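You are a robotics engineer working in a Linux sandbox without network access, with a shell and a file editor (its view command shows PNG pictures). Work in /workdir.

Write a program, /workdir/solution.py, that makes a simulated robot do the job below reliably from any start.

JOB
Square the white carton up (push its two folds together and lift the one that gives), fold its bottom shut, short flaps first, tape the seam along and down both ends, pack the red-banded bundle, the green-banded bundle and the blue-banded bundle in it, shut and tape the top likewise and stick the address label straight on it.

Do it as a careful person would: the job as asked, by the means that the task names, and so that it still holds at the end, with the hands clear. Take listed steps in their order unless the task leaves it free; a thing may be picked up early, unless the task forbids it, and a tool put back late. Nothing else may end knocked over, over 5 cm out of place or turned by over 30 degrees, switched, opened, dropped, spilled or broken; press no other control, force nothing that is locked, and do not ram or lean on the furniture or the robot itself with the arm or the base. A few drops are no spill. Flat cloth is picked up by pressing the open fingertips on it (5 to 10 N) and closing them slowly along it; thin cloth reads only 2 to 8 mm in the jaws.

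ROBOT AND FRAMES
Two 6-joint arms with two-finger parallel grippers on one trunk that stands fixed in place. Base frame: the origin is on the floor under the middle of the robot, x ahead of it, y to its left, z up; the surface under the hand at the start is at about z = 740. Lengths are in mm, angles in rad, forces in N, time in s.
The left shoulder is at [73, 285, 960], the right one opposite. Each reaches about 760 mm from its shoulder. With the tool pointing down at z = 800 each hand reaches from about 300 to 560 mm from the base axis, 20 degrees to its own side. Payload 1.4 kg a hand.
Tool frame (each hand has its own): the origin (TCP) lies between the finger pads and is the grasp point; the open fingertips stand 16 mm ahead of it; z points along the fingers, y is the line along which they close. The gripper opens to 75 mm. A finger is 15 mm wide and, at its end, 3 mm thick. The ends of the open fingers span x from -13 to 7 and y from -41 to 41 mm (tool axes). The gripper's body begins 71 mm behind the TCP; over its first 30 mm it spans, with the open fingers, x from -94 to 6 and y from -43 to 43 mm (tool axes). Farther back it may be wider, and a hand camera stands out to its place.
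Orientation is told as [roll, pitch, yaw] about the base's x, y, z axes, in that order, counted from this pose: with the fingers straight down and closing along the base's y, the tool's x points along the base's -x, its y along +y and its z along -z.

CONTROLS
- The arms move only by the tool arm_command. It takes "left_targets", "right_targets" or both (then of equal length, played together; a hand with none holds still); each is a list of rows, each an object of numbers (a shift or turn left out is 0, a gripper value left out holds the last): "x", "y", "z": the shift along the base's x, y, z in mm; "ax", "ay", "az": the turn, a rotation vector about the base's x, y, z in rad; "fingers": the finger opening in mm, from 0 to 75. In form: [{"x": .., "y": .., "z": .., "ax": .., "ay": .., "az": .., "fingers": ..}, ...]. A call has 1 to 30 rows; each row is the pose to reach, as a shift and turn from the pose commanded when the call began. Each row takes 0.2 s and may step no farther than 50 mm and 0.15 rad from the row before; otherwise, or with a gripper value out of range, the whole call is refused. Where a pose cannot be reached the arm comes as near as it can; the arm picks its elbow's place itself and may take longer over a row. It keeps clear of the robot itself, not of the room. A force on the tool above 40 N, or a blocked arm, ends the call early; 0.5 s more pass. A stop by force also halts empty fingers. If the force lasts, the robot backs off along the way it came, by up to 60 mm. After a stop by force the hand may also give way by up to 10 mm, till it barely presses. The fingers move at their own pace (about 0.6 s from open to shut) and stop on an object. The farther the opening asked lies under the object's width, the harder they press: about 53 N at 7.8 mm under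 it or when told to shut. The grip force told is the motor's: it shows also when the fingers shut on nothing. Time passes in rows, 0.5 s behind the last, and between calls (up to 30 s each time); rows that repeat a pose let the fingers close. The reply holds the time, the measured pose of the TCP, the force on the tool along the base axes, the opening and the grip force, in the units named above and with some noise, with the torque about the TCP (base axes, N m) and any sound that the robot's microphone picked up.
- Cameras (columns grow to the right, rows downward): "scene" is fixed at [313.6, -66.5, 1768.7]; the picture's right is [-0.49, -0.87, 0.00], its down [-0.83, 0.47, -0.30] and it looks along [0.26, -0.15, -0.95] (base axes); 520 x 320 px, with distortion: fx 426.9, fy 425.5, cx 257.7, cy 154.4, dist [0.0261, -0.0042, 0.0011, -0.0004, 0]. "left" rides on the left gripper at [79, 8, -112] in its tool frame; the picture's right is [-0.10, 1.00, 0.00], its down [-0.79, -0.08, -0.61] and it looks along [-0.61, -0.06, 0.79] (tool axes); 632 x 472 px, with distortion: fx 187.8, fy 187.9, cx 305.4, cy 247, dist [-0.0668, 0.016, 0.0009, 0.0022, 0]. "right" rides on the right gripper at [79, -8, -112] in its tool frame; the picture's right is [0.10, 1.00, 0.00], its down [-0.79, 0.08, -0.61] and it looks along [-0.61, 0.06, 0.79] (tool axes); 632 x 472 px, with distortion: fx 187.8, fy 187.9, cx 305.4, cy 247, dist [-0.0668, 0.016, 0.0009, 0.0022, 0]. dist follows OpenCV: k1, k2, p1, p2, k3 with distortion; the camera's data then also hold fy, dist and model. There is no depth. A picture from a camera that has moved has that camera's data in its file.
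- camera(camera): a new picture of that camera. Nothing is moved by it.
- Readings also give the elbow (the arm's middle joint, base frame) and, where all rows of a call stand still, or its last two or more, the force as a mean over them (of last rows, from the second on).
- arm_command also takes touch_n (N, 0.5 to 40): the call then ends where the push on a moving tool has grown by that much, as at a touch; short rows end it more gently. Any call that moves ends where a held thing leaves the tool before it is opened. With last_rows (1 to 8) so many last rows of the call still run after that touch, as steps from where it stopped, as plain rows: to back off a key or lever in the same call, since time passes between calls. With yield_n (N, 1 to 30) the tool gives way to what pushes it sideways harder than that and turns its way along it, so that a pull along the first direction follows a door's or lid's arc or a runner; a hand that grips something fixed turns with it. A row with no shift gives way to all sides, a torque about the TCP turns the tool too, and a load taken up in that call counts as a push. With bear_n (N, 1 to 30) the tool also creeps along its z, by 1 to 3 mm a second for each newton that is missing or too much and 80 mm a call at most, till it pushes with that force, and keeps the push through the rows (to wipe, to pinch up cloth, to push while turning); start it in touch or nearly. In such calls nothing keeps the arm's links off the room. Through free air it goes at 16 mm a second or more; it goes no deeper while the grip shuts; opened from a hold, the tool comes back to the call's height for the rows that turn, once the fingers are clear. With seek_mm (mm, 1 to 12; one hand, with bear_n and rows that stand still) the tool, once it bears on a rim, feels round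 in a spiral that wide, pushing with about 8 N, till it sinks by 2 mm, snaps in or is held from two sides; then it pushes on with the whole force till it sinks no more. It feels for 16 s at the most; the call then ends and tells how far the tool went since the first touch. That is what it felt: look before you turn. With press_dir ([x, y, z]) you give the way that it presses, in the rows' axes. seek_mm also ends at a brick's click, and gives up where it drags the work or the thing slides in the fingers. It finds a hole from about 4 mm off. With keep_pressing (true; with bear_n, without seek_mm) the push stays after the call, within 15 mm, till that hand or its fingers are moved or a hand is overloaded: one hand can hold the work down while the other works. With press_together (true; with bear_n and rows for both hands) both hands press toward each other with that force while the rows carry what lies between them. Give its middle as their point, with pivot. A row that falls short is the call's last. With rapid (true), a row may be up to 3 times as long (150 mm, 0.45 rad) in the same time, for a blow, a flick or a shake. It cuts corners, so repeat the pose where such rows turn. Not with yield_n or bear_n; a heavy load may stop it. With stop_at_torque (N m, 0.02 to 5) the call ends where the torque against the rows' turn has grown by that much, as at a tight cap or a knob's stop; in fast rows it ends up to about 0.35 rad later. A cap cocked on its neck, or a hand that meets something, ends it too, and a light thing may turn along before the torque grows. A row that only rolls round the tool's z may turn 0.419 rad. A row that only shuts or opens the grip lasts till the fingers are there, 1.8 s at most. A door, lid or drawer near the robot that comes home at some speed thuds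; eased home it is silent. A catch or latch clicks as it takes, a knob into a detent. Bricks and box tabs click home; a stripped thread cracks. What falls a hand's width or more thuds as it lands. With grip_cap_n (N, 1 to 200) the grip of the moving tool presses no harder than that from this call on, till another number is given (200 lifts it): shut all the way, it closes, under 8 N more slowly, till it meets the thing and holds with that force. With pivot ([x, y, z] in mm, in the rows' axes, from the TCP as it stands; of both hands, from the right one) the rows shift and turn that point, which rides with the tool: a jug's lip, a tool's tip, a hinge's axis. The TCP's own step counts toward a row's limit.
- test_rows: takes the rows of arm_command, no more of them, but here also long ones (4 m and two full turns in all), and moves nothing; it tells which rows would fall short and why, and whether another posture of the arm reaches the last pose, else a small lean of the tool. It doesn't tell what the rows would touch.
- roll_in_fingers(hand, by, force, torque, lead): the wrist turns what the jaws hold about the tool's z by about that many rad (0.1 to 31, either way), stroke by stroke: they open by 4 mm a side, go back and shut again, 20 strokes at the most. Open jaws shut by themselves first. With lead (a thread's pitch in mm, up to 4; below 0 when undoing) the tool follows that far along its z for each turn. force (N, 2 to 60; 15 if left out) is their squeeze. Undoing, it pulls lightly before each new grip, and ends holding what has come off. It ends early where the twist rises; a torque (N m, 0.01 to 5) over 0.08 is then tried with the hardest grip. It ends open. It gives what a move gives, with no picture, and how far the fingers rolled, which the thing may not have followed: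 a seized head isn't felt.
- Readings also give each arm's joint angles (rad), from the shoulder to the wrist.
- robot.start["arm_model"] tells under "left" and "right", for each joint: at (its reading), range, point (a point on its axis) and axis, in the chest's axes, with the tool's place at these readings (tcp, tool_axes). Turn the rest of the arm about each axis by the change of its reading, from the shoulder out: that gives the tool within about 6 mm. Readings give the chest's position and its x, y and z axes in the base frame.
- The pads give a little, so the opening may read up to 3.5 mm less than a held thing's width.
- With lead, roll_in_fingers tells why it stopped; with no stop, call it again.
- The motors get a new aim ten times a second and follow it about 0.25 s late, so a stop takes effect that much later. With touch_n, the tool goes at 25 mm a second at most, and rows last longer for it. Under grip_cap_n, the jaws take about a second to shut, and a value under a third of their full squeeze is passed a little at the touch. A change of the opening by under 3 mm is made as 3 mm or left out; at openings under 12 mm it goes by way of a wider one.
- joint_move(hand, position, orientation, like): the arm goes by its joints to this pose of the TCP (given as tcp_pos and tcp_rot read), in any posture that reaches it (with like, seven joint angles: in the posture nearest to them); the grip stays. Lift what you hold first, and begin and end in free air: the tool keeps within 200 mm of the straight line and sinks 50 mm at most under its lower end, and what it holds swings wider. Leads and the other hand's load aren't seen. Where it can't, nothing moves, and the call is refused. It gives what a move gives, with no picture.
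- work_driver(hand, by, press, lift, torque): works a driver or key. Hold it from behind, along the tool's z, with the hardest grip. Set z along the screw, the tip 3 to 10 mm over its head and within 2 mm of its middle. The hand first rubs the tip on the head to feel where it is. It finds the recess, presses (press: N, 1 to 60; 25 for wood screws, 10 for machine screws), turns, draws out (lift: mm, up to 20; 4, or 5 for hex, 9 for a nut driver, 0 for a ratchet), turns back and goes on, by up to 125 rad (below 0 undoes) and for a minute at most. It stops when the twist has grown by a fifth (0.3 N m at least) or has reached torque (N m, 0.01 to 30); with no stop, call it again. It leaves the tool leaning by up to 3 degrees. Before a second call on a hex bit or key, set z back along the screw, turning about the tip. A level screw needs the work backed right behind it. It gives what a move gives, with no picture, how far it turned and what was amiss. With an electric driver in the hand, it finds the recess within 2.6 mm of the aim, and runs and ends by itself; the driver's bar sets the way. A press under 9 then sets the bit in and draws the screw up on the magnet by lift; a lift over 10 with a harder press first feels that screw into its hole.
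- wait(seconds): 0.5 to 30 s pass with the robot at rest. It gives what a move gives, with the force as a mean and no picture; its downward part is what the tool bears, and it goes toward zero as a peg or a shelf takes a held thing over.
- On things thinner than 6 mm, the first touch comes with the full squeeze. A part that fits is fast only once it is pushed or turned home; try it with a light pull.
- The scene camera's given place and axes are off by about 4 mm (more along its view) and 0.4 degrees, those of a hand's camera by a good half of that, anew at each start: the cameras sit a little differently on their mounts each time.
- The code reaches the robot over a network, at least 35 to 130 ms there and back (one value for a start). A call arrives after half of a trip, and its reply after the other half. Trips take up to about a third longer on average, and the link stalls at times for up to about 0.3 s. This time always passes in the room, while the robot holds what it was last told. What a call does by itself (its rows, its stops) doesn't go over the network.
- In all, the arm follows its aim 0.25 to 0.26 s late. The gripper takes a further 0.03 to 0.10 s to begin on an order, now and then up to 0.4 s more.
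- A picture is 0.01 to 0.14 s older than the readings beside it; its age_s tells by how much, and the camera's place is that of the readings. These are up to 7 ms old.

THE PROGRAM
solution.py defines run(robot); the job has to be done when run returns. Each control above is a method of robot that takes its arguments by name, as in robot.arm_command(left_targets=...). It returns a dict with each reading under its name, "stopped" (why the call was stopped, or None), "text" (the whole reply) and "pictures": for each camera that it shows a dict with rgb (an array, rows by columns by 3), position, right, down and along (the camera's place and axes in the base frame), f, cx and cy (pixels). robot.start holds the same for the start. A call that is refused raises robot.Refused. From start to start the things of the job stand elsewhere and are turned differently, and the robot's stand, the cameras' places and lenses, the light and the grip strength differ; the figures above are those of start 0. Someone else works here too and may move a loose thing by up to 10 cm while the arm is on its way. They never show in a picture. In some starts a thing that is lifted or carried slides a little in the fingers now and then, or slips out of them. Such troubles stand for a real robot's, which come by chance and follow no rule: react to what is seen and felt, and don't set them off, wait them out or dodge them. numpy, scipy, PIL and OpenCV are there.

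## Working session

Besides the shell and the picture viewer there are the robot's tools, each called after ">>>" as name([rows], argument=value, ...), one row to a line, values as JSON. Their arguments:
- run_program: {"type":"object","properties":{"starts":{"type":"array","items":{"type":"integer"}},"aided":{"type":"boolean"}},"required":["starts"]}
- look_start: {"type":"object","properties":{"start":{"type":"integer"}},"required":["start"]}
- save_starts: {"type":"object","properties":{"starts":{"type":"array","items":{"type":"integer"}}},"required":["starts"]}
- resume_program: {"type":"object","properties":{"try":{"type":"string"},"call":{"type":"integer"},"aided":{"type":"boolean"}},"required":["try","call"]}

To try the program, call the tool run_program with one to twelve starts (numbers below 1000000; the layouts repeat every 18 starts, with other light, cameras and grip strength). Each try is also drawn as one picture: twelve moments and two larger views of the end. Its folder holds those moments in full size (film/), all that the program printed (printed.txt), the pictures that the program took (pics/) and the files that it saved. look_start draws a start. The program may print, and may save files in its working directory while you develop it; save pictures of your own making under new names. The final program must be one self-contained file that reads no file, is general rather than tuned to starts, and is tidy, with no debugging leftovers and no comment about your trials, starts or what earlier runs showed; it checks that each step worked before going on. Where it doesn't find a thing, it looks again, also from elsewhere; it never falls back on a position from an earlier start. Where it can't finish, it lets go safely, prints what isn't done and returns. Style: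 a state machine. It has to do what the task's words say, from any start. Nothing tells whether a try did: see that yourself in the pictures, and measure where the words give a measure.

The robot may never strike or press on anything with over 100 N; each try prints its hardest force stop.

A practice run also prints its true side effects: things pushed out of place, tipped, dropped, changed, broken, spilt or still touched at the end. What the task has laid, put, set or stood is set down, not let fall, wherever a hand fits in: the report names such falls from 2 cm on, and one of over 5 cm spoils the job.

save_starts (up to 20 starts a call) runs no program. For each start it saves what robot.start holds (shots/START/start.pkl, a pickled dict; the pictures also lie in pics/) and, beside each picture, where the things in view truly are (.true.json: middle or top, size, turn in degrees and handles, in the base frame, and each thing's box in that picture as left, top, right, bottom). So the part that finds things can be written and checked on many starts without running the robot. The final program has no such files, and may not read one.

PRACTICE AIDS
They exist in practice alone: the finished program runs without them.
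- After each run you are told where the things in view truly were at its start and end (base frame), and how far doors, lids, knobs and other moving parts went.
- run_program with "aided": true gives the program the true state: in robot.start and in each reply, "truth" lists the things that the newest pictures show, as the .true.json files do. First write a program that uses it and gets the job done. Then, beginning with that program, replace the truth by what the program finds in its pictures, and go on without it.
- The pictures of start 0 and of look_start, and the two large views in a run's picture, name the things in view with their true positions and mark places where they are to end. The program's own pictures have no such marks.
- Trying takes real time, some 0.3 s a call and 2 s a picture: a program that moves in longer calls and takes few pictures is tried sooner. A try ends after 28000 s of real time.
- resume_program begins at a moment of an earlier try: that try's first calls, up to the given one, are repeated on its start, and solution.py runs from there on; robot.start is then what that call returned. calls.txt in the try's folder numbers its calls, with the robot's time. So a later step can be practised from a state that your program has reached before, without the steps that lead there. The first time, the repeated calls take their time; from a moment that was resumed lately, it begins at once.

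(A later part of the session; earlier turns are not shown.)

```bash
cd /workdir && cat src/a_core.py src/b_body.py
```

```text
import math
from collections import Counter
from contextlib import suppress
from functools import lru_cache
from itertools import product

import cv2
import numpy as np
from scipy.ndimage import map_coordinates, uniform_filter
from scipy.spatial.transform import Rotation

X, Y, Z = np.eye(3)
TABLE = 740.0
DEG = math.pi / 180


class Failed(Exception):
    """A step could not be done."""


class Stopped(Failed):
    """The robot has ended a move early."""


# ---------------------------------------------------------------- geometry

def norm(v):
    return np.linalg.norm(v, axis=-1)


def unit(v):
    v = np.asarray(v, float)
    return v / norm(v)[..., None]


def turn(v):
    """Rotation matrix of a rotation vector (or of an array of them)."""
    return Rotation.from_rotvec(np.asarray(v, float)).as_matrix()


def turn_of(R):
    return Rotation.from_matrix(R).as_rotvec()


def about(axis, angle):
    """Rotation matrices about one unit axis."""
    K = np.array([[0, -axis[2], axis[1]], [axis[2], 0, -axis[0]], [-axis[1], axis[0], 0]], float)
    angle = np.asarray(angle, float)[..., None, None]
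    return np.eye(3) + np.sin(angle) * K + (1 - np.cos(angle)) * (K @ K)


def wrap(angle):
    return (angle + math.pi) % (2 * math.pi) - math.pi


def axes(z, x=None, y=None):
    """Rotation matrix with this z axis and, as nearly as can be, this x or y axis."""
    z = unit(z)
    if x is None:
        x = np.cross(y, z)
    x = unit(x - z * np.dot(x, z))
    return np.column_stack([x, np.cross(z, x), z])


class Pose:
    """A rigid placement; p and R may carry leading array dimensions."""

    def __init__(self, p=(0, 0, 0), R=np.eye(3)):
        self.p, self.R = np.array(p, float), np.array(R, float)
        if self.p.shape != self.R.shape[:-1]:
            self.p = self.p + np.zeros(self.R.shape[:-1])
            self.R = self.R + np.zeros(self.p.shape + (3,))

    def __matmul__(self, other):
        return Pose(self.p + (self.R @ other.p[..., None])[..., 0], self.R @ other.R)

    def __add__(self, shift):
        return Pose(self.p + shift, self.R)

    def __getitem__(self, index):
        return Pose(self.p[index], self.R[index])

    def inverse(self):
        back = np.swapaxes(self.R, -1, -2)
        return Pose(-(back @ self.p[..., None])[..., 0], back)

    def at(self, points):
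        """Points of this frame in the outer frame."""
        points = np.asarray(points, float)
        if points.ndim == 1:
            return self.R @ points + self.p
        return points @ np.swapaxes(self.R, -1, -2) + self.p[..., None, :]

    def local(self, points):
        return (np.asarray(points, float) - self.p) @ self.R

    def nudged(self, change):
        """Shifted by change[:3] and turned by change[3:] (degrees), both in its own axes."""
        return self @ Pose(change[:3], turn(np.asarray(change[3:6]) * DEG))

    def toward(self, other, part):
        return Pose(self.p + part * (other.p - self.p), turn(part * turn_of(other.R @ self.R.T)) @ self.R)

    def gap(self, other):
        return norm(other.p - self.p), norm(turn_of(other.R @ self.R.T))


def stack(poses):
    return Pose([pose.p for pose in poses], [pose.R for pose in poses])


def join(*arrays):
    return Pose(np.concatenate([poses.p for poses in arrays]), np.concatenate([poses.R for poses in arrays]))


def placed(spot, R, point):
    """The pose in orientation R (or an array of them) that puts a point of its own on a spot."""
    return Pose(spot - R @ np.asarray(point, float), R)


def grid(*values):
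    """Every combination of the values, one to a row."""
    return np.stack(np.meshgrid(*values, indexing='ij'), -1).reshape(-1, len(values)).astype(float)


def span(reach, step):
    """Values about a step apart, from -reach to reach."""
    return np.linspace(-reach, reach, 2 * round(reach / step) + 1)


def slid(pose, change):
    """A pose shifted along the base's x and y and turned about the upright (degrees); or an array of such."""
    change = np.asarray(change, float)
    return Pose(pose.p + change[..., :3] * [1, 1, 0], about(Z, change[..., 2] * DEG) @ pose.R)


def flat_pose(x, y, yaw, z=TABLE):
    return Pose([x, y, z], about(Z, yaw))


def yaw_of(pose):
    return math.atan2(pose.R[1, 0], pose.R[0, 0])


class Block:
    """An oriented box that the arms keep clear of."""

    def __init__(self, pose, size):
        self.pose, self.half = pose, np.asarray(size, float) / 2

    def distance(self, points):
        d = np.abs(self.pose.local(points)) - self.half
        return norm(np.maximum(d, 0)) + np.minimum(d.max(-1), 0)

    def hides(self, eye, points):
        """Which of the points lie behind the block, seen from the eye."""
        origin, way = self.pose.local(eye), (points - eye) @ self.pose.R + 1e-9
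        a, b = (-self.half - origin) / way, (self.half - origin) / way
        enter, leave = np.minimum(a, b).max(-1), np.maximum(a, b).min(-1)
        return (enter < leave) & (leave > 0) & (enter < 1 - 5 / norm(way))


def block(pose, low, high):
    low, high = np.array(low, float), np.array(high, float)
    return Block(pose @ Pose((low + high) / 2), high - low)


def solve(residual, x, prior, scale, rounds=5):
    """Robust least squares; prior holds each unknown's spread about zero. Gives them and their doubt."""
    x, prior = np.array(x, float), np.asarray(prior, float)
    for k in range(rounds):
        r = residual(x)
        if k % 3 == 0:
            J = np.array([(residual(x + 0.01 * e) - r) / 0.01 for e in np.eye(len(x))]).T
        width = scale * max(1.0, 2.0 ** (rounds - 3 - k))
        weight = 1 / (width ** 2 + r ** 2)
        H = J.T @ (J * weight[:, None]) + np.diag(prior ** -2.0)
        x -= np.linalg.solve(H, J.T @ (weight * r) + x / prior ** 2)
    return x, np.sqrt(np.diag(np.linalg.inv(H)))


# ---------------------------------------------------------------- arm model

LOW = np.array([-2.583, -1.536, 0.035, -1.536, 0.035, -2.059])
HIGH = np.array([3.019, 2.059, 3.054, 1.536, 3.107, 2.059])
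STIFFNESS = np.array([80, 80, 80, 10, 10, 10.0])               # N m per rad, of the joint servos
FLEX = np.array([0.08, 0.08, 0.03, 0.35, 0.35, 0.35]) * DEG    # rad per N m, unseen by the encoders
PLAY = np.array([0, 0, 0, 0.13, 0.13, 0]) * DEG
UPPER_ARM, FOREARM, ELBOW_BEND = 264.0, math.hypot(245, 60), math.atan2(60, 245)
WRIST_TO_TOOL = np.array([44.0, 0, 166.3])
LINK_RADII = (42, 42, 52, 48, 44, 40, 40, 42, 42, 33, 34)       # balls in the upper arm, the forearm and the wrist
LINKS = len(LINK_RADII)
TIP = np.array([0, 0, 16.0])
READ_UPRIGHT = np.diag([-1.0, 1.0, -1.0])
TILTS = turn(sorted((tilt for tilt in grid(*[span(18, 3) * DEG] * 3) if norm(tilt) < 20 * DEG), key=norm))


def hand_balls(opening):
    """The gripper and its camera as balls (x, y, z, radius) in the tool frame."""
    balls = []
    for side in (1, -1):
        for z, xs, r in ((14, (-6, 4), 2), (5, (-13, -4, 4), 3), (-7, (-22, -9, 3), 4.5), (-21, (-32, -15, 1), 7),
                         (-37, (-46, -24, -2), 10), (-58, (-80, -55, -30, -5), 14)):
            balls += [(x, side * (opening / 2 + r), z, r) for x in xs]
        balls += [(x, side * 26, -86, 19) for x in (-77, -44, -11)]
    balls += [(x, 0, -86, 19) for x in (-77, -11)] + [(-44, 0, z, 35) for z in (-120, -155, -190)]
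    balls += [(10, 0, -125, 14), (40, 0, -125, 14), (82, -9, -120, 24), (82, 9, -120, 24)]
    return np.array(balls, float)


class Arm:
    """One arm: its kinematics, what was last read from it, and how far these readings are off."""

    def __init__(self, name):
        self.name, self.side = name, 1 if name == 'left' else -1
        self.base = np.array([60.0, 300.0 * self.side, 960.0])
        self.tool_axes = np.array([[1.0, 0, 0], [0, 0, -self.side], [0, self.side, 0]])
        self.errors = np.zeros(15)      # joint zeros (deg), base shift (mm), camera mount (mm, deg)
        self.fingers = 75.0
        self.hold()
        self.trim = np.zeros(6)
        self.q = self.angles = self.read = self.sent = self.aim = self.force = self.opening = self.mount = None

    def hold(self, grip=None, balls=(), weight=0.0):
        """Notes what the hand holds: the tool's pose in its frame, balls that fill it, and its weight."""
        self.load, self.held = np.reshape(balls, (-1, 4)).astype(float), 0.0 if grip is None else self.opening
        self.grasp, self.weight = grip, (0.0, TIP)
        if grip is not None:
            self.load[:, :3] = grip.local(self.load[:, :3])
            self.weight = (weight, grip.local(0 * X))

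    def chain(self, q):
        """Tool pose, joint places and joint axes for joint angles (or an array of them)."""
        q = np.asarray(q, float)
        R0 = about(Z, -self.side * q[..., 0])
        R1, R2, R3 = (R0 @ about(Y, q[..., 1:k].sum(-1)) for k in (2, 3, 4))
        R4 = R3 @ about(-self.side * X, q[..., 4])
        R = R4 @ about(Y, q[..., 5]) @ self.tool_axes
        shoulder = self.base + 20 * R0[..., 0]
        elbow = shoulder + UPPER_ARM * R1[..., 2]
        wrist = elbow + R2 @ np.array([-60.0, 0, 245])
        cross = wrist + 74 * R3[..., 2]
        places = np.stack([shoulder - 20 * R0[..., 0], shoulder, elbow, wrist, cross, cross], -2)
        ways = np.stack([-self.side * R0[..., 2], R0[..., 1], R0[..., 1], R0[..., 1],
                         -self.side * R3[..., 0], R4[..., 1]], -2)
        return Pose(cross + R @ WRIST_TO_TOOL, R), places, ways

    def tool(self, q):
        return self.chain(q)[0]

    @staticmethod
    def outreach(q):
        """How far the wrist's crossing lies in front of the arm's first axis; 0 for an elbow near straight."""
        upper, fore = q[..., 1], q[..., 1] + q[..., 2] - ELBOW_BEND
        out = 20 + UPPER_ARM * np.sin(upper) + FOREARM * np.sin(fore) + 74 * np.sin(q[..., 1:4].sum(-1))
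        return out * (fore - upper > 0.2)

    def joints(self, pose):
        """Joint angles for a tool pose (or an array of them), and their least room to a limit."""
        d = pose.p - pose.R @ WRIST_TO_TOOL - self.base
        heading = np.arctan2(d[..., 1], d[..., 0])
        R = about(Z, -heading) @ pose.R
        q4 = np.arccos(np.clip(-self.side * R[..., 1, 2], -1, 1))
        pitch = np.arctan2(R[..., 0, 2], R[..., 2, 2])
        roll = about(-self.side * X, -q4) @ about(Y, -pitch) @ R @ self.tool_axes.T
        out = np.hypot(d[..., 0], d[..., 1]) - 20 - 74 * np.sin(pitch)
        up = d[..., 2] - 74 * np.cos(pitch)
        c = (out ** 2 + up ** 2 - UPPER_ARM ** 2 - FOREARM ** 2) / (2 * UPPER_ARM * FOREARM)
        bend = np.arccos(np.clip(c, -1, 1))
        q1 = np.arctan2(out, up) - np.arctan2(FOREARM * np.sin(bend), UPPER_ARM + FOREARM * np.cos(bend))
        q2 = bend + ELBOW_BEND
        q = np.stack([-self.side * heading, q1, q2, wrap(pitch - q1 - q2), q4,
                      np.arctan2(roll[..., 0, 2], roll[..., 0, 0])], -1)
        room = np.minimum(np.minimum(q - LOW, HIGH - q).min(-1), 0.7 * (bend - 0.29) - 3 * np.maximum(c - 1, 0))
        return q, room

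    def torques(self, q, force, point):
        """Joint torques (N m) that a force at a point of the tool gives."""
        tool, places, ways = self.chain(q)
        levers = tool.at(point)[..., None, :] - places
        return (ways * np.cross(levers, np.asarray(force)[..., None, :])).sum(-1) / 1000

    def reckoned(self, q, torque):
        """The force on the tool that the robot reckons from these joint torques."""
        tool, places, ways = self.chain(q)
        return np.linalg.lstsq(np.hstack([np.cross(ways, tool.p - places) / 1000, ways]), torque, rcond=None)[0][:3]

    def give(self, q, torque):
        """How far the command has to lie off the tool for these torques."""
        return norm(self.tool(q + torque / STIFFNESS).p - self.tool(q).p)

    def sag(self, q, outside=0.0):
        """How far the links bend beyond the encoders, under their weight and outside torques."""
        tool, places, ways = self.chain(q)
        masses = ((1.24, (places[1] + places[2]) / 2), (0.85, (places[2] + places[3]) / 2),
                  (0.46, 0.3 * places[3] + 0.7 * places[4]), (0.35, tool.at([-44, 0, -160])),
                  (0.6, tool.at([-35, 0, -90])))
        torque = np.zeros(6) + outside
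        for k, (mass, centre) in enumerate(masses):
            torque[:k + 2] += (ways * np.cross(centre - places, -9.81e-3 * mass * Z)).sum(-1)[:k + 2]
        return FLEX * torque + PLAY * np.tanh(torque / 0.05)

    def order(self, q, torque=0.0):
        """The joint command that holds the arm at q, carries its load and exerts these torques."""
        torque = torque + self.torques(q, self.weight[0] * Z, self.weight[1])
        return q - self.sag(q, -torque) + torque / STIFFNESS + self.trim

    def row(self, pose, fingers):
        """A row of arm_command that leads to a pose."""
        values = np.r_[pose.p - self.sent.p, turn_of(pose.R @ self.sent.R.T)]
        row = dict(zip(('x', 'y', 'z', 'ax', 'ay', 'az'), map(float, values)))
        if fingers is not None:
            row['fingers'] = self.fingers = float(fingers)
        return row

    def bent(self):
        """The joints as read, with the bending that the present load gives."""
        strain = self.q - self.joints(self.sent)[0]
        strain -= np.clip(strain, -0.7 * DEG, 0.7 * DEG)
        return self.q + self.sag(self.q, strain * STIFFNESS)

    def true_pose(self, bent=None, errors=None):
        bent = self.bent() if bent is None else bent
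        errors = self.errors if errors is None else errors
        return self.tool(bent + errors[:6] * DEG) + errors[6:9]

    def reach(self, pose):
        """The readings at which the tool truly stands at this pose, and their room to the limits."""
        q, room = self.joints(pose + -self.errors[6:9])
        q = q - self.errors[:6] * DEG
        return q, np.minimum(room, np.minimum(q - LOW, HIGH - q).min(-1))

    def attainable(self, pose, point=TIP):
        """A pose, tilted about a point of the tool as little as it takes to be within reach."""
        if self.reach(pose)[1] > -0.015:
            return pose
        poses = placed(pose.at(point), TILTS @ pose.R, point)
        fit = self.reach(poses)[1] > 0
        if not fit.any():
            raise Failed(f'the {self.name} arm cannot reach {np.round(pose.p)}')
        return poses[fit.argmax()]

    def balls(self, q, opening=None, load=None, as_read=False):
        """Centres and radii of balls that fill the arm and its load, for readings q."""
        errors = self.errors * (not as_read)
        tool, places, ways = self.chain(np.asarray(q) + errors[:6] * DEG)
        hand = np.vstack([hand_balls(self.fingers if opening is None else opening),
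                          self.load if load is None else load])
        links = [places[..., a, :] * (1 - t) + places[..., a + 1, :] * t
                 for a, t in ((1, 0.45), (1, 0.7), (1, 1), (2, 0.25), (2, 0.5), (2, 0.75), (3, 0.6))]
        links += [places[..., a, :] + self.side * far * ways[..., a, :] for a, far in ((3, 22), (3, -22), (4, 48), (4, 70))]
< truncated lines 352-422 >
...ef note(self, reply):
        for arm in self.arms:
            if arm.name + '_tcp_pos' in reply:
                R = Rotation.from_euler('xyz', reply[arm.name + '_tcp_rot']).as_matrix() @ READ_UPRIGHT
                arm.read = Pose(reply[arm.name + '_tcp_pos'], R)
                arm.q = arm.joints(arm.read)[0]
                arm.force = np.array(reply[arm.name + '_contact_force'], float)
                arm.opening, arm.angles = reply[arm.name + '_opening'], reply[arm.name + '_joint angles']
        return reply

    def rebase(self, arm):
        """Commands an arm to stay where it is, so that its command is known again after a stop."""
        arm.sent, arm.trim = arm.read, np.zeros(6)
        arm.aim = Step(arm.true_pose())
        pose = arm.tool(np.clip(arm.order(arm.reach(arm.aim.pose)[0]), LOW + 0.01, HIGH - 0.01))
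        with suppress(self.robot.Refused):
            angles = Rotation.from_matrix(pose.R @ READ_UPRIGHT).as_euler('xyz')
            reply = self.note(self.robot.joint_move(hand=arm.name, position=pose.p.tolist(), orientation=angles.tolist(),
                                                    like=list(arm.angles)))
            arm.sent = arm.read if reply['stopped'] else pose

    def command(self, arm, step):
        """The joint command that brings about a step."""
        q = arm.reach(step.pose)[0]
        torque = np.zeros(6) if step.push is None else arm.torques(q, step.push, step.point)
        behind = 0 if arm.aim.push is None else np.clip(-lag(arm) @ unit(arm.aim.push + 1e-9), 0, 15)
        return arm.order(q, torque / max(arm.give(q, torque) / (MOST_GIVE - behind), 1))

    def play(self, paths, **options):
        """Sends rows of (joint command, opening), 30 to a call. Gives the reason of a stop, or None."""
        rows = {arm: [(arm.sent, None)] for arm in paths}
        for k in range(max(map(len, paths.values()))):
            aims = {arm: path[min(k, len(path) - 1)] for arm, path in paths.items()}
            legs = {arm: (rows[arm][-1][0], arm.tool(np.clip(q, LOW, HIGH))) for arm, (q, _) in aims.items()}
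            count = max(1, math.ceil(max(np.max(np.divide(a.gap(b), (49, 0.147))) for a, b in legs.values())))
            for arm, (a, b) in legs.items():
                rows[arm] += [(a.toward(b, (n + 1) / count), aims[arm][1]) for n in range(count)]
        for first in range(1, len(rows[arm]), 30):
            targets = {arm.name + '_targets': [arm.row(*aim) for aim in own[first:first + 30]] for arm, own in rows.items()}
            reply = self.note(self.robot.arm_command(**targets, **options))
            for arm, own in rows.items():
                arm.sent = own[first:first + 30][-1][0]
            stopped = reply['stopped'] or next((key for key in reply if 'out of reach' in key), None)
            emptied = [arm for arm in paths if arm.opening < 0.7 * arm.held]
            for arm in emptied:
                arm.hold()
            pressing = {arm: [arm.aim] for arm in self.arms if arm not in paths and arm.aim.push is not None}
            for arm in self.arms if reply['stopped'] else paths if stopped else ():
                self.rebase(arm)
            if reply['stopped'] and pressing:       # a stop ends the other hand's push too
                self.follow(pressing, 60)
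            if emptied:
                raise Failed(f'something has slipped from the {emptied[0].name} hand')
            if stopped:
                return stopped
        return None

    def follow(self, steps, speed=120.0, **options):
        """Takes one or both tools along straight lines through their steps, in time with each other."""
        steps = {arm: [Step(arm.attainable(step.pose, step.point), step.push, step.fingers, step.point) for step in own]
                 for arm, own in steps.items()}
        paths = {arm: [] for arm in steps}
        before = {arm: (arm.aim.pose, arm.joints(arm.sent)[0]) for arm in steps}
        for k in range(max(map(len, steps.values()))):
            legs, count = {}, 1
            for arm, own in steps.items():
                step = own[min(k, len(own) - 1)]
                (start, q0), q1 = before[arm], self.command(arm, step)
                legs[arm] = (start, step, q0 - arm.reach(start)[0], q1 - arm.reach(step.pose)[0])
                for mm, rad in (start.gap(step.pose), arm.tool(q0).gap(arm.tool(q1))):
                    count = max(count, math.ceil(max(mm, 200 * rad) / min(0.2 * speed, 40)),
                                math.ceil(rad / 0.12))
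                strain = norm(arm.tool(q1).p - step.pose.p) - norm(arm.tool(q0).p - start.p)
                count = max(count, math.ceil(strain / 6))
                before[arm] = (step.pose, q1)
            for arm, (start, step, extra0, extra1) in legs.items():
                for part in np.arange(1, count + 1) / count:
                    q = arm.reach(start.toward(step.pose, part))[0]
                    paths[arm].append((q + extra0 + part * (extra1 - extra0), step.fingers))
        for arm, own in steps.items():
            arm.aim = own[-1]
        stopped = self.play(paths, **options)
        if stopped and 'touch_n' not in options:
            raise Stopped('a move was cut short: ' + stopped)
        return stopped

    def move(self, arm, pose, fingers=None, push=None, point=TIP, speed=120.0, **options):
        return self.follow({arm: [Step(pose, push, fingers, point)]}, speed, **options)

    def shift(self, arm, by, **options):
        return self.move(arm, arm.aim.pose + by, **options)

    def grip(self, arm, fingers, **options):
        """Opens or shuts the fingers where they are, and gives the opening reached."""
        if fingers > 0:
            arm.hold()
        self.play({arm: [(arm.joints(arm.sent)[0], fingers)] * 2}, **options)
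        return arm.opening

    def settle(self, arm, within=0.8, tries=3):
        """Works off what joint friction leaves between the aim and the tool, in free air."""
        aim = arm.aim
        for _ in range(tries):
            now = arm.true_pose()
            change = arm.reach(aim.pose)[0] - arm.reach(now)[0]
            part = min(1.0, (28 - norm(arm.force)) / (norm(arm.reckoned(arm.q, STIFFNESS * change)) + 1))
            if norm(now.at(TIP) - aim.pose.at(TIP)) < within or part < 0.1:
                break
            arm.trim = np.clip(arm.trim + part * change, -0.04, 0.04)
            try:
                self.follow({arm: [aim]})
            except Stopped:
                self.follow({arm: [aim]}, 60)
                break

    # ------------------------------------------------------------ finding a way

    @staticmethod
    def body_room(arm, q, opening=None, load=None):
        """The least distance of the arm at readings q from the trunk and from its own upper links."""
        centres, radii = arm.balls(q, opening, load, as_read=True)
        least = (SHELF.distance(centres[..., 3:, :]) - radii[3:] + 7 * (radii[3:] < 8)).min(-1)
        for part in (MAST, *FEET):
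            least = np.minimum(least, (part.distance(centres[..., 6:, :]) - radii[6:]).min(-1) - 4)
        own = norm(centres[..., LINKS:, None, :] - centres[..., None, :5, :]) - radii[LINKS:, None] - (70, 70, 52, 28, 24)
        shoulder = norm(centres[..., LINKS:, :] - arm.base) - radii[LINKS:] - 75
        return np.minimum(least, np.minimum(own.min((-1, -2)), shoulder.min(-1)))

    def clearance(self, arm, q, opening=None, load=None, ignore=(), other_q=None, touching=False):
        """The least distance of the arm at readings q from the table, the things and the robot."""
        centres, radii = arm.balls(q, opening, load)
        if touching:
            radii[LINKS:LINKS + len(NEAR_TIP)] -= NEAR_TIP
        least = np.minimum((centres[..., 2] - radii).min(-1) - TABLE, self.body_room(arm, q, opening, load))
        for name, thing in self.things.items():
            if not name.startswith(tuple(ignore)):
                least = np.minimum(least, (thing.distance(centres) - radii).min(-1))
        if 'arm' not in ignore:
            other = self.other(arm)
            places = [other.q, other.joints(other.sent)[0]] if other_q is None else other_q
            least = np.minimum(least, apart((centres, radii), other.balls(places)))
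        return least

    def rate(self, arm, poses, push=None, point=TIP, **options):
        """Scores an array of poses by their room to the joint limits and to things; below 0 is unfit."""
        q, room = arm.reach(poses)
        score = np.minimum(room / 0.15, 1)
        fit = room > 0
        if fit.any():
            parts = np.array_split(q[fit], fit.sum() // 300 + 1)
            free = np.concatenate([self.clearance(arm, part, **options) for part in parts])
            if push is not None:
                sent = q[fit] + arm.torques(q[fit], np.broadcast_to(push, poses.p.shape)[fit], point) / STIFFNESS
                free = np.minimum(free, self.body_room(arm, sent, options.get('opening')))
            score[fit] = np.minimum(score[fit], free / 20)
        return score

    @staticmethod
    def sequence(scores, turns=TURNS, stiff=0.5):
        """The numbers of the orientations, one for each array of scores, that score best and differ least."""
        fit = [np.flatnonzero(score > max(score.max() - 0.6, -0.5)) for score in scores]
        if not all(map(len, fit)):
            raise Failed('no posture fits')
        cost, came = (1 - scores[0][fit[0]]) ** 2, []
        for score, before, now in zip(scores[1:], fit, fit[1:]):
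            apart = (3 - turns[now].reshape(-1, 9) @ turns[before].reshape(-1, 9).T)    # about the angle squared
            total = cost + stiff * apart * (1 + 4 * apart)
            came.append(total.argmin(1))
            cost = total.min(1) + (1 - score[now]) ** 2
        path = [int(cost.argmin())]
        for back in came[::-1]:
            path.append(back[path[-1]])
        chosen = [among[k] for among, k in zip(fit, path[::-1])]
        return chosen, min(score[k] for score, k in zip(scores, chosen))

    def way(self, arm, goal, margin, ignore, barred):
        """Corners of a free path in joint space from the arm's aim to the goal, shunning barred postures."""
        start = arm.reach(arm.aim.pose)[0]
        ends = np.array([start, goal])
        at_ends = np.minimum(self.clearance(arm, ends, ignore=ignore) - 1, margin)
        lever = np.array([550, 550, 420, 260, 190, 120])
        least_out = min(arm.outreach(ends).min() - 20, 110)

        def free(a, b):
            q = np.linspace(a, b, int(np.abs(b - a) @ lever / 14) + 2)
            away = norm((q[:, None] - ends) * lever)
            need = np.minimum(margin, (at_ends + 0.12 * away).min(-1))
            if any((norm((q - one) * lever) < np.minimum(away.min(-1), 110)).any() for one in barred):
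                return False
            return (arm.outreach(q) >= least_out).all() and all(
                (self.clearance(arm, q[k::4], ignore=ignore) >= need[k::4]).all() for k in range(min(4, len(q))))

        if free(start, goal):
            return [start, goal]
        trees = [[(start, None)], [(goal, None)]]
        for tree, end in zip(trees, ends):
            tool = arm.tool(end)
            for retreat in (Z, -tool.R[:, 2], unit(Z - tool.R[:, 2] + 1e-6)):
                parent = 0
                for q, room in zip(*arm.joints(stack([tool + far * retreat for far in (40, 80, 130)]))):
                    if room < 0 or not free(tree[parent][0], q):
                        break
                    tree.append((q, parent))
                    parent = len(tree) - 1
        for k in range(1500):
            spread, margin = 0.25 + k / 500, max(margin * 0.9985, 3)
            target = np.clip(start + self.random.random() * (goal - start) + self.random.normal(0, spread, 6),
                             LOW + 0.05, HIGH - 0.05)
            target[0] = np.clip(target[0], ends[:, 0].min() - 0.5, ends[:, 0].max() + 0.5)
            joined = []
            for tree in (trees if k % 2 else trees[::-1]):
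                near = int(norm((np.array([node[0] for node in tree]) - target) * lever).argmin())
                if not joined:
                    target = tree[near][0] + (target - tree[near][0]) * min(
                        1.0, self.random.uniform(40, 200) / norm((target - tree[near][0]) * lever))
                if not free(tree[near][0], target):
                    break
                tree.append((target, near))
                joined.append(tree)
            if len(joined) == 2:
                halves = []
                for tree in trees:
                    index, half = len(tree) - 1, []
                    while index is not None:
                        half.append(tree[index][0])
                        index = tree[index][1]
                    halves.append(half)
                path = halves[0][::-1] + halves[1][1:]
                for _ in range(40):
                    i, j = sorted(self.random.integers(0, len(path) - 1, 2))
                    a, b = (path[n] + self.random.random() * (path[n + 1] - path[n]) for n in (i, j))
                    if i < j and free(a, b):
                        path[i + 1:j + 1] = [a, b]
                return path
        raise Failed(f'no free way for the {arm.name} arm')

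    def travel(self, arm, pose, fingers=None, margin=18.0, ignore=(), pace=1.0):
        """Goes to a pose through free air, around whatever is known to be in the way."""
        pose, barred = arm.attainable(pose), []
        goal = arm.reach(pose)[0]
        for _ in range(3):
            corners = self.way(arm, goal, margin + 12 * len(barred), ignore, barred)
            dense = np.vstack([np.linspace(a, b, int(np.abs(b - a).max() / 0.004) + 2)
                               for a, b in zip(corners, corners[1:])])
            if not self.run_along(arm, dense, fingers, pace):
                arm.aim = Step(pose)
                return
            barred.append(arm.q)
            reached = int(norm(dense - arm.q).argmin())
            self.run_along(arm, dense[max(reached - 45, 0):reached + 1][::-1], None, pace)
        raise Failed(f'the {arm.name} arm is stopped on its way')

    def run_along(self, arm, dense, fingers, pace):
        """Plays a densely given path in joint space, easing in and out."""
        tools = arm.tool(np.vstack([dense[:1], dense]))
        angles = norm(turn_of(tools.R[1:] @ np.swapaxes(tools.R[:-1], -1, -2)))
        rows = np.cumsum(np.maximum(norm(np.diff(tools.p, axis=0)) / ROW_MM, angles / ROW_RAD)) / pace
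        marks = np.linspace(0, rows[-1], math.ceil(rows[-1]) + 1)
        marks = np.r_[marks[min(1, len(marks) - 1)] / 2, marks[1:-1], max(rows[-1] - 0.2, 0), rows[-1]]
        arm.trim, arm.aim = np.zeros(6), Step(arm.true_pose(dense[-1]))
        path = [dense[min(np.searchsorted(rows, mark), len(dense) - 1)] for mark in np.sort(marks)]
        return self.play({arm: [(arm.order(q), fingers) for q in path]})
```

```bash
cd /workdir && cat src/h_bundles.py src/i_open.py
```

```text
# ---------------------------------------------------------------- sliding things on the table

DRAW_OPENING = 34


def pitched(degrees):
    return about(Y, np.asarray(degrees) * DEG) @ READ_UPRIGHT


def drag(job, arm, corners, force):
    """Presses the fingertips on something that lies on the table, and draws it along from corner to corner."""
    job.move(arm, corners[0], push=-3 * Z, speed=40)
    steps = [Step(corners[0], -force * Z)]
    for start, end in zip(corners, corners[1:]):
        pull = 0.3 * force * unit(end.p - start.p + 1e-6)
        steps += [Step(start.toward(end, part), pull - force * Z) for part in (0.1, 0.4, 0.7, 1)]
    job.follow({arm: steps}, 60)
    job.follow({arm: [Step(arm.true_pose()), Step(arm.true_pose() + 45 * Z)]}, 80)


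def plan_draw(job, arm, ignore, spots, shift):
    """The score and the tool pose for drawing a thing by a shift, with the fingertips on one of some spots of its top."""
    turns = (about(Z, np.arange(0, 360, 15) * DEG)[:, None] @ pitched(span(60, 10))).reshape(-1, 3, 3)
    tips = hand_balls(DRAW_OPENING)[NEAR_TIP > 15]
    lowest = ((turns @ tips[:, :3].T)[:, 2] - tips[:, 3]).min(-1, keepdims=True)
    tools = join(*(Pose(spot * (X + Y) - turns @ TIP * (X + Y) + (spot[2] - lowest) * Z, turns) for spot in spots))
    ease = np.min([job.rate(arm, tools + by, opening=DRAW_OPENING, touching=True, ignore=ignore)
                   for by in (35 * Z, 0 * Z, shift, shift + 45 * Z)], 0)
    best = (np.minimum(ease, 0.7) + 0.4 * tools.R[:, 2, 2] ** 2 * (ease > 0.2)).argmax()
    return min(ease[best], 0.6) if ease[best] > 0.2 else -9, tools[best]


def draw_along(job, arm, tool, opening, shift, force, correction):
    """Draws a thing along; the correction gives how far it lies off its place, as seen from above it."""
    job.rest(job.other(arm))
    job.travel(arm, tool + 40 * Z, opening)
    tool = tool + correction()
    job.move(arm, tool + 25 * Z)
    job.settle(arm, 4, 2)
    drag(job, arm, [tool, tool + shift], force)


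# ---------------------------------------------------------------- handling the bundles

def both_ways(poses):
    return join(poses, Pose(R=about(Z, math.pi)) @ poses)


def bundle_grips():
    """Grips of a bundle, a row for each place and pitch, with the holds that they turn into, and their costs.

    The first of a row is square; the others are askew, and the bundle turns true as the fingers shut.
    """
    rows, slants = grid((0, -20, 20, -32, 32), span(70, 10)), grid((0, -10, 10, -20, 20), (0, -11, 11, -22, 22))
    middles, turns = Pose(rows[:, None, :1] * X + 17 * Z), pitched(rows[:, 1])[:, None]
    square = Pose((6 + np.abs(slants[:, :1]) / 2 + 0 * rows[:, None, :1]) * Z, turns.repeat(len(slants), 1))
    grips = middles @ Pose(R=about(Z, slants[:, 1] * DEG) @ about(X, slants[:, 0] * DEG)) @ square
    balls, shifts = hand_balls(74), span(8, 2)[:, None] * Y
    room = np.array([(bundle_block(Pose()).distance((grips + shift).at(balls[:, :3])) - balls[:, 3]).min(-1)
                     for shift in shifts])
    cost = (np.abs(rows) @ [1 / 200, 1 / 600] + np.maximum(np.abs(rows[:, 1]) - 45, 0) / 150)[:, None]
    cost = cost + np.abs(slants) @ [1 / 70, 1 / 90] + np.maximum(5 - room.max(0), 0) ** 2 / 25
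    centred = shifts[(room - np.abs(shifts[:, 1:2, None]) / 100).argmax(0)]
    return both_ways(grips + centred), both_ways(middles @ square), np.tile(cost, (2, 1))


BUNDLE_BALLS = grid((-40, -13, 13, 40), (-18.5, 18.5), (9, 25), [9])
FOOT = grid((-49, -16, 16, 49), (-27.5, 0, 27.5), [17])
GRIPS, HOLDS, GRIP_COSTS = bundle_grips()
PACK_GRIPS = {colour: both_ways(stack([Pose([x, 0, 30], pitched(pitch))]))      # they leave the hand room in the carton
              for colour, (x, pitch) in zip(BANDS, ((-35, -8), (32, 10), (-10, 4)))}
SHELF_PLACES = slid(Pose(SHELF_TOP * Z), grid((92, 116), (-105, -10, 85), (-15, 0, 15)))
CROSSING = np.array([(290, -215, 900), (130, -135, 940)])      # where the table comes nearest to the shelf


def grip_scores(job, arm, colour, pose, grips):
    """Scores grips of a bundle at a pose, and the way down to them."""
    options = dict(opening=70, touching=True, ignore=('arm', 'bundle ' + colour))
    return np.minimum(*(job.rate(arm, pose @ grips + height * Z, **options) for height in (0, 45)))


def bundle_worth(job, arm, colour, pose):
    """Scores all grips of a bundle at a pose, less their costs."""
    scores = grip_scores(job, arm, colour, pose, GRIPS)
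    return np.where(scores > 0.15, np.minimum(scores, 0.8) - GRIP_COSTS, -9)


def find_bundle(job, colour):
    """Looks for a bundle where it was last, and then all over the table and the shelf."""
    pose = job.bundles[colour]
    arm = job.nearer_arm(pose.p)
    job.rest(job.other(arm))
    found = locate_bundle([job.look_from(arm, pose.at(FOOT + 20 * Z))], colour, pose, 130)
    if not found:
        job.rest(job.left)
        found = locate_bundle(overview(job), colour, flat_pose(450, -150, 0), (350, 500))
    if not found:
        shot = job.look_from(job.right, SHELF_PLACES.at(BUNDLE * Z), (230, 360), 0.8)
        found = locate_bundle([shot], colour, flat_pose(100, -20, 0, SHELF_TOP), (70, 200))
    if not found:
        raise Failed(f'the {colour}-banded bundle is lost')
    job.note_bundle(colour, found)


def see_bundle(job, arm, colour):
    """A bundle's pose as seen from the hand that stands over it."""
    planned = job.bundles[colour]
    pose = locate_bundle([job.shot(arm)], colour, planned, 120, rise=5 if planned.p[2] < TABLE + 20 else 1)
    job.note_bundle(colour, pose) if pose else find_bundle(job, colour)
    if not pose or np.max(np.divide(planned.gap(pose), (30, 0.3))) > 1:
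        raise Failed(f'the {colour}-banded bundle is not where it was')
    return pose


def pick_bundle(job, arm, colour, grip, hold):
    """Takes a bundle up with a grip that leaves it in this hold."""
    job.rest(job.other(arm))
    job.travel(arm, job.bundles[colour] @ grip + 50 * Z, 74)
    pose = see_bundle(job, arm, colour)
    if arm.reach(pose @ grip)[1] < -0.01:
        raise Failed(f'the {colour}-banded bundle lies beyond this grip')
    job.move(arm, pose @ grip + 38 * Z)
    job.settle(arm, 3, 2)
    job.move(arm, pose @ grip, speed=60)
    if lag(arm)[2] < 16:
        job.settle(arm, 4, 2)
    job.trace('at the bundle')
    if lag(arm)[2] > 6 or norm(lag(arm)) > 11 or not 46 < job.grip(arm, 0) < 67:
        job.grip(arm, 74)
        job.shift(arm, 50 * Z)
        raise Failed(f'the {colour}-banded bundle was not gripped')
    job.take(arm, 'bundle ' + colour, hold, BUNDLE_BALLS, 0.8)
    job.shift(arm, 45 * Z, speed=80)


def carry_bundle(job, arm, pose, margin=18.0):
    """Takes a bundle to a pose of the tool, keeping it above the table or the shelf as far as can be."""
    here, there = (SHELF.distance(one.p * [1, 1, 0] + (SHELF_TOP - 5) * Z) < 30 for one in (arm.aim.pose, pose))
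    for spot in CROSSING[::1 if there else -1] if here != there else ():
        poses = Pose(spot, TURNS[TURNS[:, 2, 2] < -0.3])
        q, score = arm.reach(poses)[0], job.rate(arm, poses)
        effort = norm(q - arm.q) + norm(q - arm.reach(pose)[0])
        if score.max() > 0.7:
            job.travel(arm, poses[np.where(score > 0.7, effort, np.inf).argmin()], margin=margin)
    job.travel(arm, pose, margin=margin)


def lay_bundle(job, arm, colour, hold, goal):
    """Lays a bundle down, and sees where it has come to lie."""
    carry_bundle(job, arm, goal @ hold + 30 * Z)
    job.settle(arm, 4, 2)
    job.move(arm, goal @ hold, speed=40)
    job.grip(arm, 72)
    job.note_bundle(colour, goal)
    job.shift(arm, 50 * Z)
    found = locate_bundle([job.shot(arm)], colour, goal, 30)
    job.note_bundle(colour, found) if found else find_bundle(job, colour)


def move_bundle(job, colour, goals, worth, good, least):
    """Carries a bundle to the goal of most worth that is good. Tells whether a grip above the least served."""
    goals, worth = goals[worth > 0], np.tile(worth[worth > 0], 2)
    goals, options = join(goals, goals @ Pose(R=about(Z, math.pi))), []
    for arm in job.arms:
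        scores = bundle_worth(job, arm, colour, job.bundles[colour])
        usable = np.flatnonzero(scores.max(1) > least)
        ease = arm.reach(goals[:, None] @ HOLDS[usable, 0])[1] / 0.2
        total = np.where(ease > 0.25, worth[:, None] + 0.3 * np.minimum(ease, 1) + scores.max(1)[usable], -9)
        for k in np.flatnonzero(total.max(1, initial=-9) > -9):
            options += [(total[k, n], arm, goals[k], usable[n], scores[usable[n]].argmax())
                        for n in np.argsort(-total[k])[:4] if total[k, n] > -9]
    for _, arm, goal, number, slant in sorted(options, key=lambda option: -option[0])[:400]:
        if grip_scores(job, arm, colour, goal, HOLDS[[number], slant])[0] > 0.3 and good(goal):
            pick_bundle(job, arm, colour, GRIPS[number, slant], HOLDS[number, slant])
            lay_bundle(job, arm, colour, HOLDS[number, slant], goal)
            return True
    return False


def to_shelf(job, colour, least):
    room = np.min([np.full(len(SHELF_PLACES.p), 60.0)]
                  + [bundle_block(pose).distance(SHELF_PLACES.at(FOOT)).min(-1)
                     for other, pose in job.bundles.items() if other != colour], 0)
    ease = grip_scores(job, job.right, colour, SHELF_PLACES[:, None], PACK_GRIPS[colour]).max(1)
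    kept = (SHELF_PLACES.p[:, 1] < -100) & (colour != 'blue')       # the blue one's grip is at ease only there
    worth = np.where(room > 22, np.clip(ease, 0, 0.8) + 0.6 * (ease > 0.3) + 0.9 * ~kept + 0.1, -1)
    return move_bundle(job, colour, SHELF_PLACES, worth - norm(SHELF_PLACES.p - job.bundles[colour].p) / 1500,
                       lambda goal: True, least)


def into_reach(job, colour, least):
    """Lays a bundle where it can be taken from above."""
    pose = job.bundles[colour]
    goals = slid(pose, grid(span(240, 30), span(240, 30), np.arange(0, 180, 30)))
    room = job.table_room(goals.at(FOOT), ('bundle ' + colour,))
    free = (room > 12) & (np.maximum(*np.divide(pose.gap(goals), [[50], [0.9]])) > 1)
    goals, room = goals[free], room[free]
    upright = HOLDS[(HOLDS.R[:, 0, 2, 2] < -0.75) & (HOLDS.p[:, 0, 0] == 0), 0]
    ease = np.max([np.clip(arm.reach(goals[:, None] @ upright)[1] / 0.2, 0, 1).sum(1) for arm in job.arms], 0)
    worth = np.minimum(ease / 6, 1) + np.minimum(room, 40) / 100 - norm(goals.p - pose.p) / 1000 - 0.5
    return move_bundle(job, colour, goals, worth, lambda goal: max(
        grip_scores(job, arm, colour, goal, upright).max() for arm in job.arms) > 0.5, least)


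def draw_nearer(job, colour, least):
    """Hooks the shut fingers behind a bundle, and draws it to where it can be gripped better."""
    def grippable(pose):
        return max(-0.7, *(bundle_worth(job, arm, colour, pose).max() for arm in job.arms))

    pose, name, balls, options = job.bundles[colour], 'bundle ' + colour, hand_balls(0), []
    for out, far in product((X, -X, Y, -Y), (60, 110)):
        hooks = placed(out * (BUNDLE / 2 + 12) + (BUNDLE - 6) * Z, TURNS[TURNS[:, 2, 2] < -0.4], TIP)
        hooks = pose @ hooks[(bundle_block(Pose()).distance(hooks.at(balls[:, :3])) > balls[:, 3]).all(-1)] + -8 * Z
        shift = -far * pose.R @ out
        room = job.table_room((pose + np.outer((0, 0.5, 1), shift)).at(FOOT), (name,))
        gain = grippable(pose + shift) - grippable(pose)
        for arm in job.arms if room.min() > min(0, room[0] - 3) and gain > least else ():
            ease = np.min([job.rate(arm, hooks + by, opening=0, touching=True, ignore=('arm', name))
                           for by in (40 * Z, 0 * Z, shift, shift + 45 * Z)], 0)
            worth = np.where(ease > 0.3, np.minimum(ease, 0.9) + 0.2 * hooks.R[:, 2, 2] ** 2 + gain, -9)
            options.append((worth.max(), arm, hooks[worth.argmax()], 1.1 * shift))
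    worth, arm, tool, shift = max(options, key=lambda option: option[0], default=(-9,) * 4)
    if worth < 0:
        return False
    job.trace('hook', round(worth, 2), tool.R[:, 2], shift)
    draw_along(job, arm, tool, 0, shift, 3, lambda: see_bundle(job, arm, colour).p - pose.p)
    job.note_bundle(colour, job.bundles[colour] + shift)
    find_bundle(job, colour)
    return True


def bring_on(job, colours):
    """Brings one of these bundles to the shelf or a step toward it, by the surest means that has not worn out."""
    means = ((to_shelf, 0.4), (into_reach, 0.4), (to_shelf, 0.15), (into_reach, 0.15), (draw_nearer, 0.25),
             (to_shelf, -1), (into_reach, -1), (draw_nearer, -0.2))
    for (move, least), colour in sorted(product(means, colours), key=lambda way: job.visits[way[0][0], way[1]] // 2):
        job.visits[move, colour] += 1
        if move(job, colour, least):
            return
        job.visits[move, colour] -= 1
    raise Failed('no bundle can be reached')


def shelve(job):
    """Makes room on the table: the bundles wait on the robot's own shelf till the carton is ready."""
    for colour in BANDS:
        if 'bundle ' + colour not in job.things:
            find_bundle(job, colour)
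    lying = [colour for colour, pose in job.bundles.items() if pose.p[2] < TABLE + 20]
    if not lying:
        return place_flat
    bring_on(job, lying)
    return shelve


# ---------------------------------------------------------------- squaring the carton up

FINGER_EDGE, ONE_EDGE = np.array([[7.0, 0, 16], [7, -33.5, 16]])
FLAT_RIM = np.vstack([grid(span(185, 37), (-127, 127), [6]), grid((-185, 185), span(127, 42), [6])])
FLAT_GRIPS = stack([placed(spot, about(Z, roll * DEG) @ R, TIP) for spot in grid((0, -50, 50), (0, -50, 50), [11])
                    for roll in (0, 90, 180, 270) for R in pitched([0, -20, 20])])
STOP_LEANS = (0, 0.1, 0.2, 0.3)
OPENED = Pose([-66, 0, 77], about(X, -math.pi / 2))     # the squared carton, in the flat one's frame


def fold_stop(lean, opened=0):
    """The shut left fingers against the left fold, in the flat carton's frame, with the walls opened by degrees."""
    return placed([-187.6, 0, 1.3 + 7 * lean], about(Y, -0.2 * opened * DEG) @ axes([0.466, lean, -1], y=-X), TIP)


def fold_lifter(opened=2):
    """The open right fingers at the right fold, which swings up on an arc; past square they roll about one tip."""
    spot = [35.1 + 150 * math.cos(opened * DEG), 0, 3.2 + 150 * math.sin(opened * DEG)]
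    pose = placed(spot, axes([-0.675, 0, -1], x=-X), FINGER_EDGE)
    return placed(pose.at(ONE_EDGE), pose.R @ about(Z, -0.55 * max(opened - 95, 0) * DEG), ONE_EDGE)


def squeeze_scores(job, flats):
    """Scores an array of poses of the flat carton for being squared up there, for each lean of the left hand."""
    options = dict(touching=True, ignore=('arm', 'carton'))
    right = np.min([job.rate(job.right, flats @ fold_lifter(angle) + 12 * Z, -force * flats.R[:, :, 0], opening=64,
                             **options) for angle, force in ((2, 18), (50, 4), (95, 0), (138, 0))], 0)
    left = [np.min([job.rate(job.left, flats @ (fold_stop(lean, angle) + (-back, 0, 12)), opening=0, **options)
                    for angle, back in ((0, 0), (95, 10))], 0) - lean for lean in STOP_LEANS]
    lying = job.table_room(flats.at(grid((-185, -75, 35), (-130, 130), (40, 100))), ('carton', 'wall'), overhang=110)
    return np.minimum(left, np.minimum(right, lying / 30))


def find_flat_again(job, arm=None, reach=130):
    """Looks for the flat carton, from where a hand stands or else from above."""
    shot = job.shot(arm) if arm else job.look_from(job.right, job.flat.at(FLAT_RIM), (260, 400), 0.75)
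    pose, part = locate([shot], FLAT, job.flat, reach, reach / 3, 10 if reach > 50 else 4)
    if part < 0.5 and not arm:
        pose, part = locate(overview(job), FLAT, job.flat, 200, 60, 14)
    if part < 0.4:
        raise Failed('the flat carton is not to be seen')
    job.note_flat(pose)
    return pose


def opening_scores(job, flats):
    """Scores an array of poses of the flat carton for being squared up there and, less strictly, stood up."""
    score = np.minimum(squeeze_scores(job, flats).max(0), job.table_room(flats.at(FLAT_RIM), ('carton',), 110) / 25)
    grips = pinches(Carton(Pose()), BOTTOM)
    grips = grips[(grips.p[:, 0] < -100) & (np.abs(grips.p[:, 1]) < 15) & (grips.R[:, 1, 2] > 0.6) & (grips.R[:, 2, 0] > 0)]
    poses = (flats[score > 0] @ OPENED)[:, None] @ grips
    ease = np.minimum(*(job.rate(job.right, poses @ Pose(-back * Z), opening=24, touching=True, ignore=('arm', 'carton'))
                        for back in (0, 40)))
    score[score > 0] *= 0.45 + np.clip(ease.max(1), 0, 0.55)
    return score


def plan_drag(job, goal):
    """The score of drawing the flat carton to a goal, and the tool's way; it turns only as it slides some way."""
    flat, options = job.flat, []
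    swing = wrap(yaw_of(goal) - yaw_of(flat)) / DEG
    goal = slid(goal, (0, 0, 0.1 * swing + np.clip(swing, -3, 3)))
    detour = min(math.sqrt(max((3 * swing) ** 2 - flat.gap(goal)[0] ** 2, 0)) / 2, 70)
    for way in about(Z, np.arange(0, 360, 45 if detour else 360) * DEG) @ X:
        corners = stack([flat, flat.toward(goal, 0.5) + detour * way, goal])
        swept = stack([corners[k].toward(corners[k + 1], part) for k in (0, 1) for part in (0, 0.5, 1)])
        grips = job.rate(job.right, swept[:, None] @ FLAT_GRIPS + 12 * Z, touching=True, ignore=('carton',)).min(0)
        room = job.table_room(swept[1:].at(FLAT_RIM), ('carton',), 150).min() + 10
        grip = (grips - norm(FLAT_GRIPS.p[:, :2]) / 150 - 2 * FLAT_GRIPS.R[:, 2, 2]).argmax()
        options.append((min(grips[grip], room / 25) - 0.3 * abs(way @ unit(goal.p - flat.p + 1e-6)) * (detour > 0),
                        corners @ FLAT_GRIPS[grip]))
    return max(options, key=lambda option: option[0])


def choose_drag(job):
    """The flat carton's goal and the tool's way there; None if it lies well enough."""
    xs, ys, yaws = range(290, 471, 12), range(-340, -87, 12), range(-116, -79, 4)
    goals = slid(Pose(TABLE * Z), grid(xs, ys, yaws))
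    exact = np.clip(opening_scores(job, goals), -0.1, 1)
    score = uniform_filter(exact.reshape(len(xs), len(ys), -1), 3, mode='constant').ravel()
    now = opening_scores(job, stack([job.flat]))[0]
    job.trace('flat', job.flat.p, round(yaw_of(job.flat) / DEG), round(now, 2), round(score.max(), 2))
    if now > (0.75 - 0.04 * job.visits[place_flat]) * exact[score.argmax()] > 0:
        return None
    for number in np.argsort(norm(goals.p - job.flat.p) / 1000 - score / max(score.max(), 0.05))[:30]:
        ease, way = plan_drag(job, goals[number])
        if ease > 0.1:
            return goals[number], way
    if now < 0.1:
        raise Failed('there is no room to square the carton up')
    return None


def place_flat(job):
    """Draws the flat carton to where both hands can get at its folds."""
    job.rest(job.left)
    find_flat_again(job)
    plan = choose_drag(job)
    if not plan:
        return square_up
    job.travel(job.right, plan[1][0] + 30 * Z, 75)
    drag(job, job.right, list(plan[1]), 9)
    job.note_flat(plan[0])
    return place_flat


def square_up(job):
    """Pushes the folds together, lifts the right one, and bends the walls on past square so that they stay."""
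    left, right, flat = job.left, job.right, job.flat
    lean = STOP_LEANS[squeeze_scores(job, stack([flat])).argmax()]
    job.travel(right, flat @ (fold_lifter() + (12, 0, 25)), 64)
    job.travel(left, flat @ (fold_stop(lean) + (-8, 0, 20)), 0)
    for arm in job.arms:
        job.settle(arm, 2)
    frames = {arm: find_flat_again(job, arm, 20) for arm in job.arms}
    along = flat.R[:, 0]
    stop, lifter = frames[left] @ fold_stop(lean), frames[right] @ fold_lifter()
    job.follow({left: [Step(stop + (-4 * along - 3 * Z))], right: [Step(lifter + (4 * along - 3 * Z))]}, 40)
    for force, down, up in ((0, 3, 0), (3, 3, 0), (6, 3, 0), (12, 3, 0), (18, 3, 0), (18, 0, 4), (18, 0, 12), (18, 0, 24)):
        job.follow({left: [Step(stop, force * along - 3 * Z)],
                    right: [Step(lifter + up * Z, -force * along - down * Z, point=FINGER_EDGE)]}, 30)
        job.trace(force, up)
        if abs(norm(left.true_pose().p - right.true_pose().p) - norm(stop.p - lifter.p)) > 20:
            raise Failed('a hand has slipped off its fold')
        if 0 < force < 18:
            stop, lifter = Pose(left.true_pose().p, stop.R), Pose(right.true_pose().p, lifter.R)
    frames = {left: stop @ fold_stop(lean).inverse(), right: lifter @ fold_lifter().inverse()}

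    def lifting(angle, force, down):
        way = flat.R @ unit([220 + 150 * math.cos(angle * DEG), 0, 150 * math.sin(angle * DEG)])
        return {left: [Step(frames[left] @ fold_stop(lean, angle), force * way * [1, 1, 0] - 3 * Z)],
                right: [Step(frames[right] @ fold_lifter(angle), -force * way - down * Z, point=FINGER_EDGE)]}

    for stage in ((25, 10, 0), (35, 6, 0), (50, 4, 0), (70, 4, 0), (90, 3, 2), (95, 1, 5.5)):
        job.follow(lifting(*stage), 40)
        job.trace(*stage)
    job.forget('carton')
    job.note_carton(Carton(flat @ OPENED, 5 * DEG))
    job.move(left, left.true_pose() + -18 * along + 18 * Z)
    job.rest(left)
    for angle, down in ((105, 7), (115, 6), (127, 4.5), (140, 4), (140, 4), (125, 2), (108, 1), (97, 0)):
        job.move(right, frames[right] @ fold_lifter(angle), push=-down * Z, point=ONE_EDGE, speed=50)
        job.trace(angle, down)
    job.shift(right, 35 * Z + 20 * along, speed=50)
    return stand_up
```

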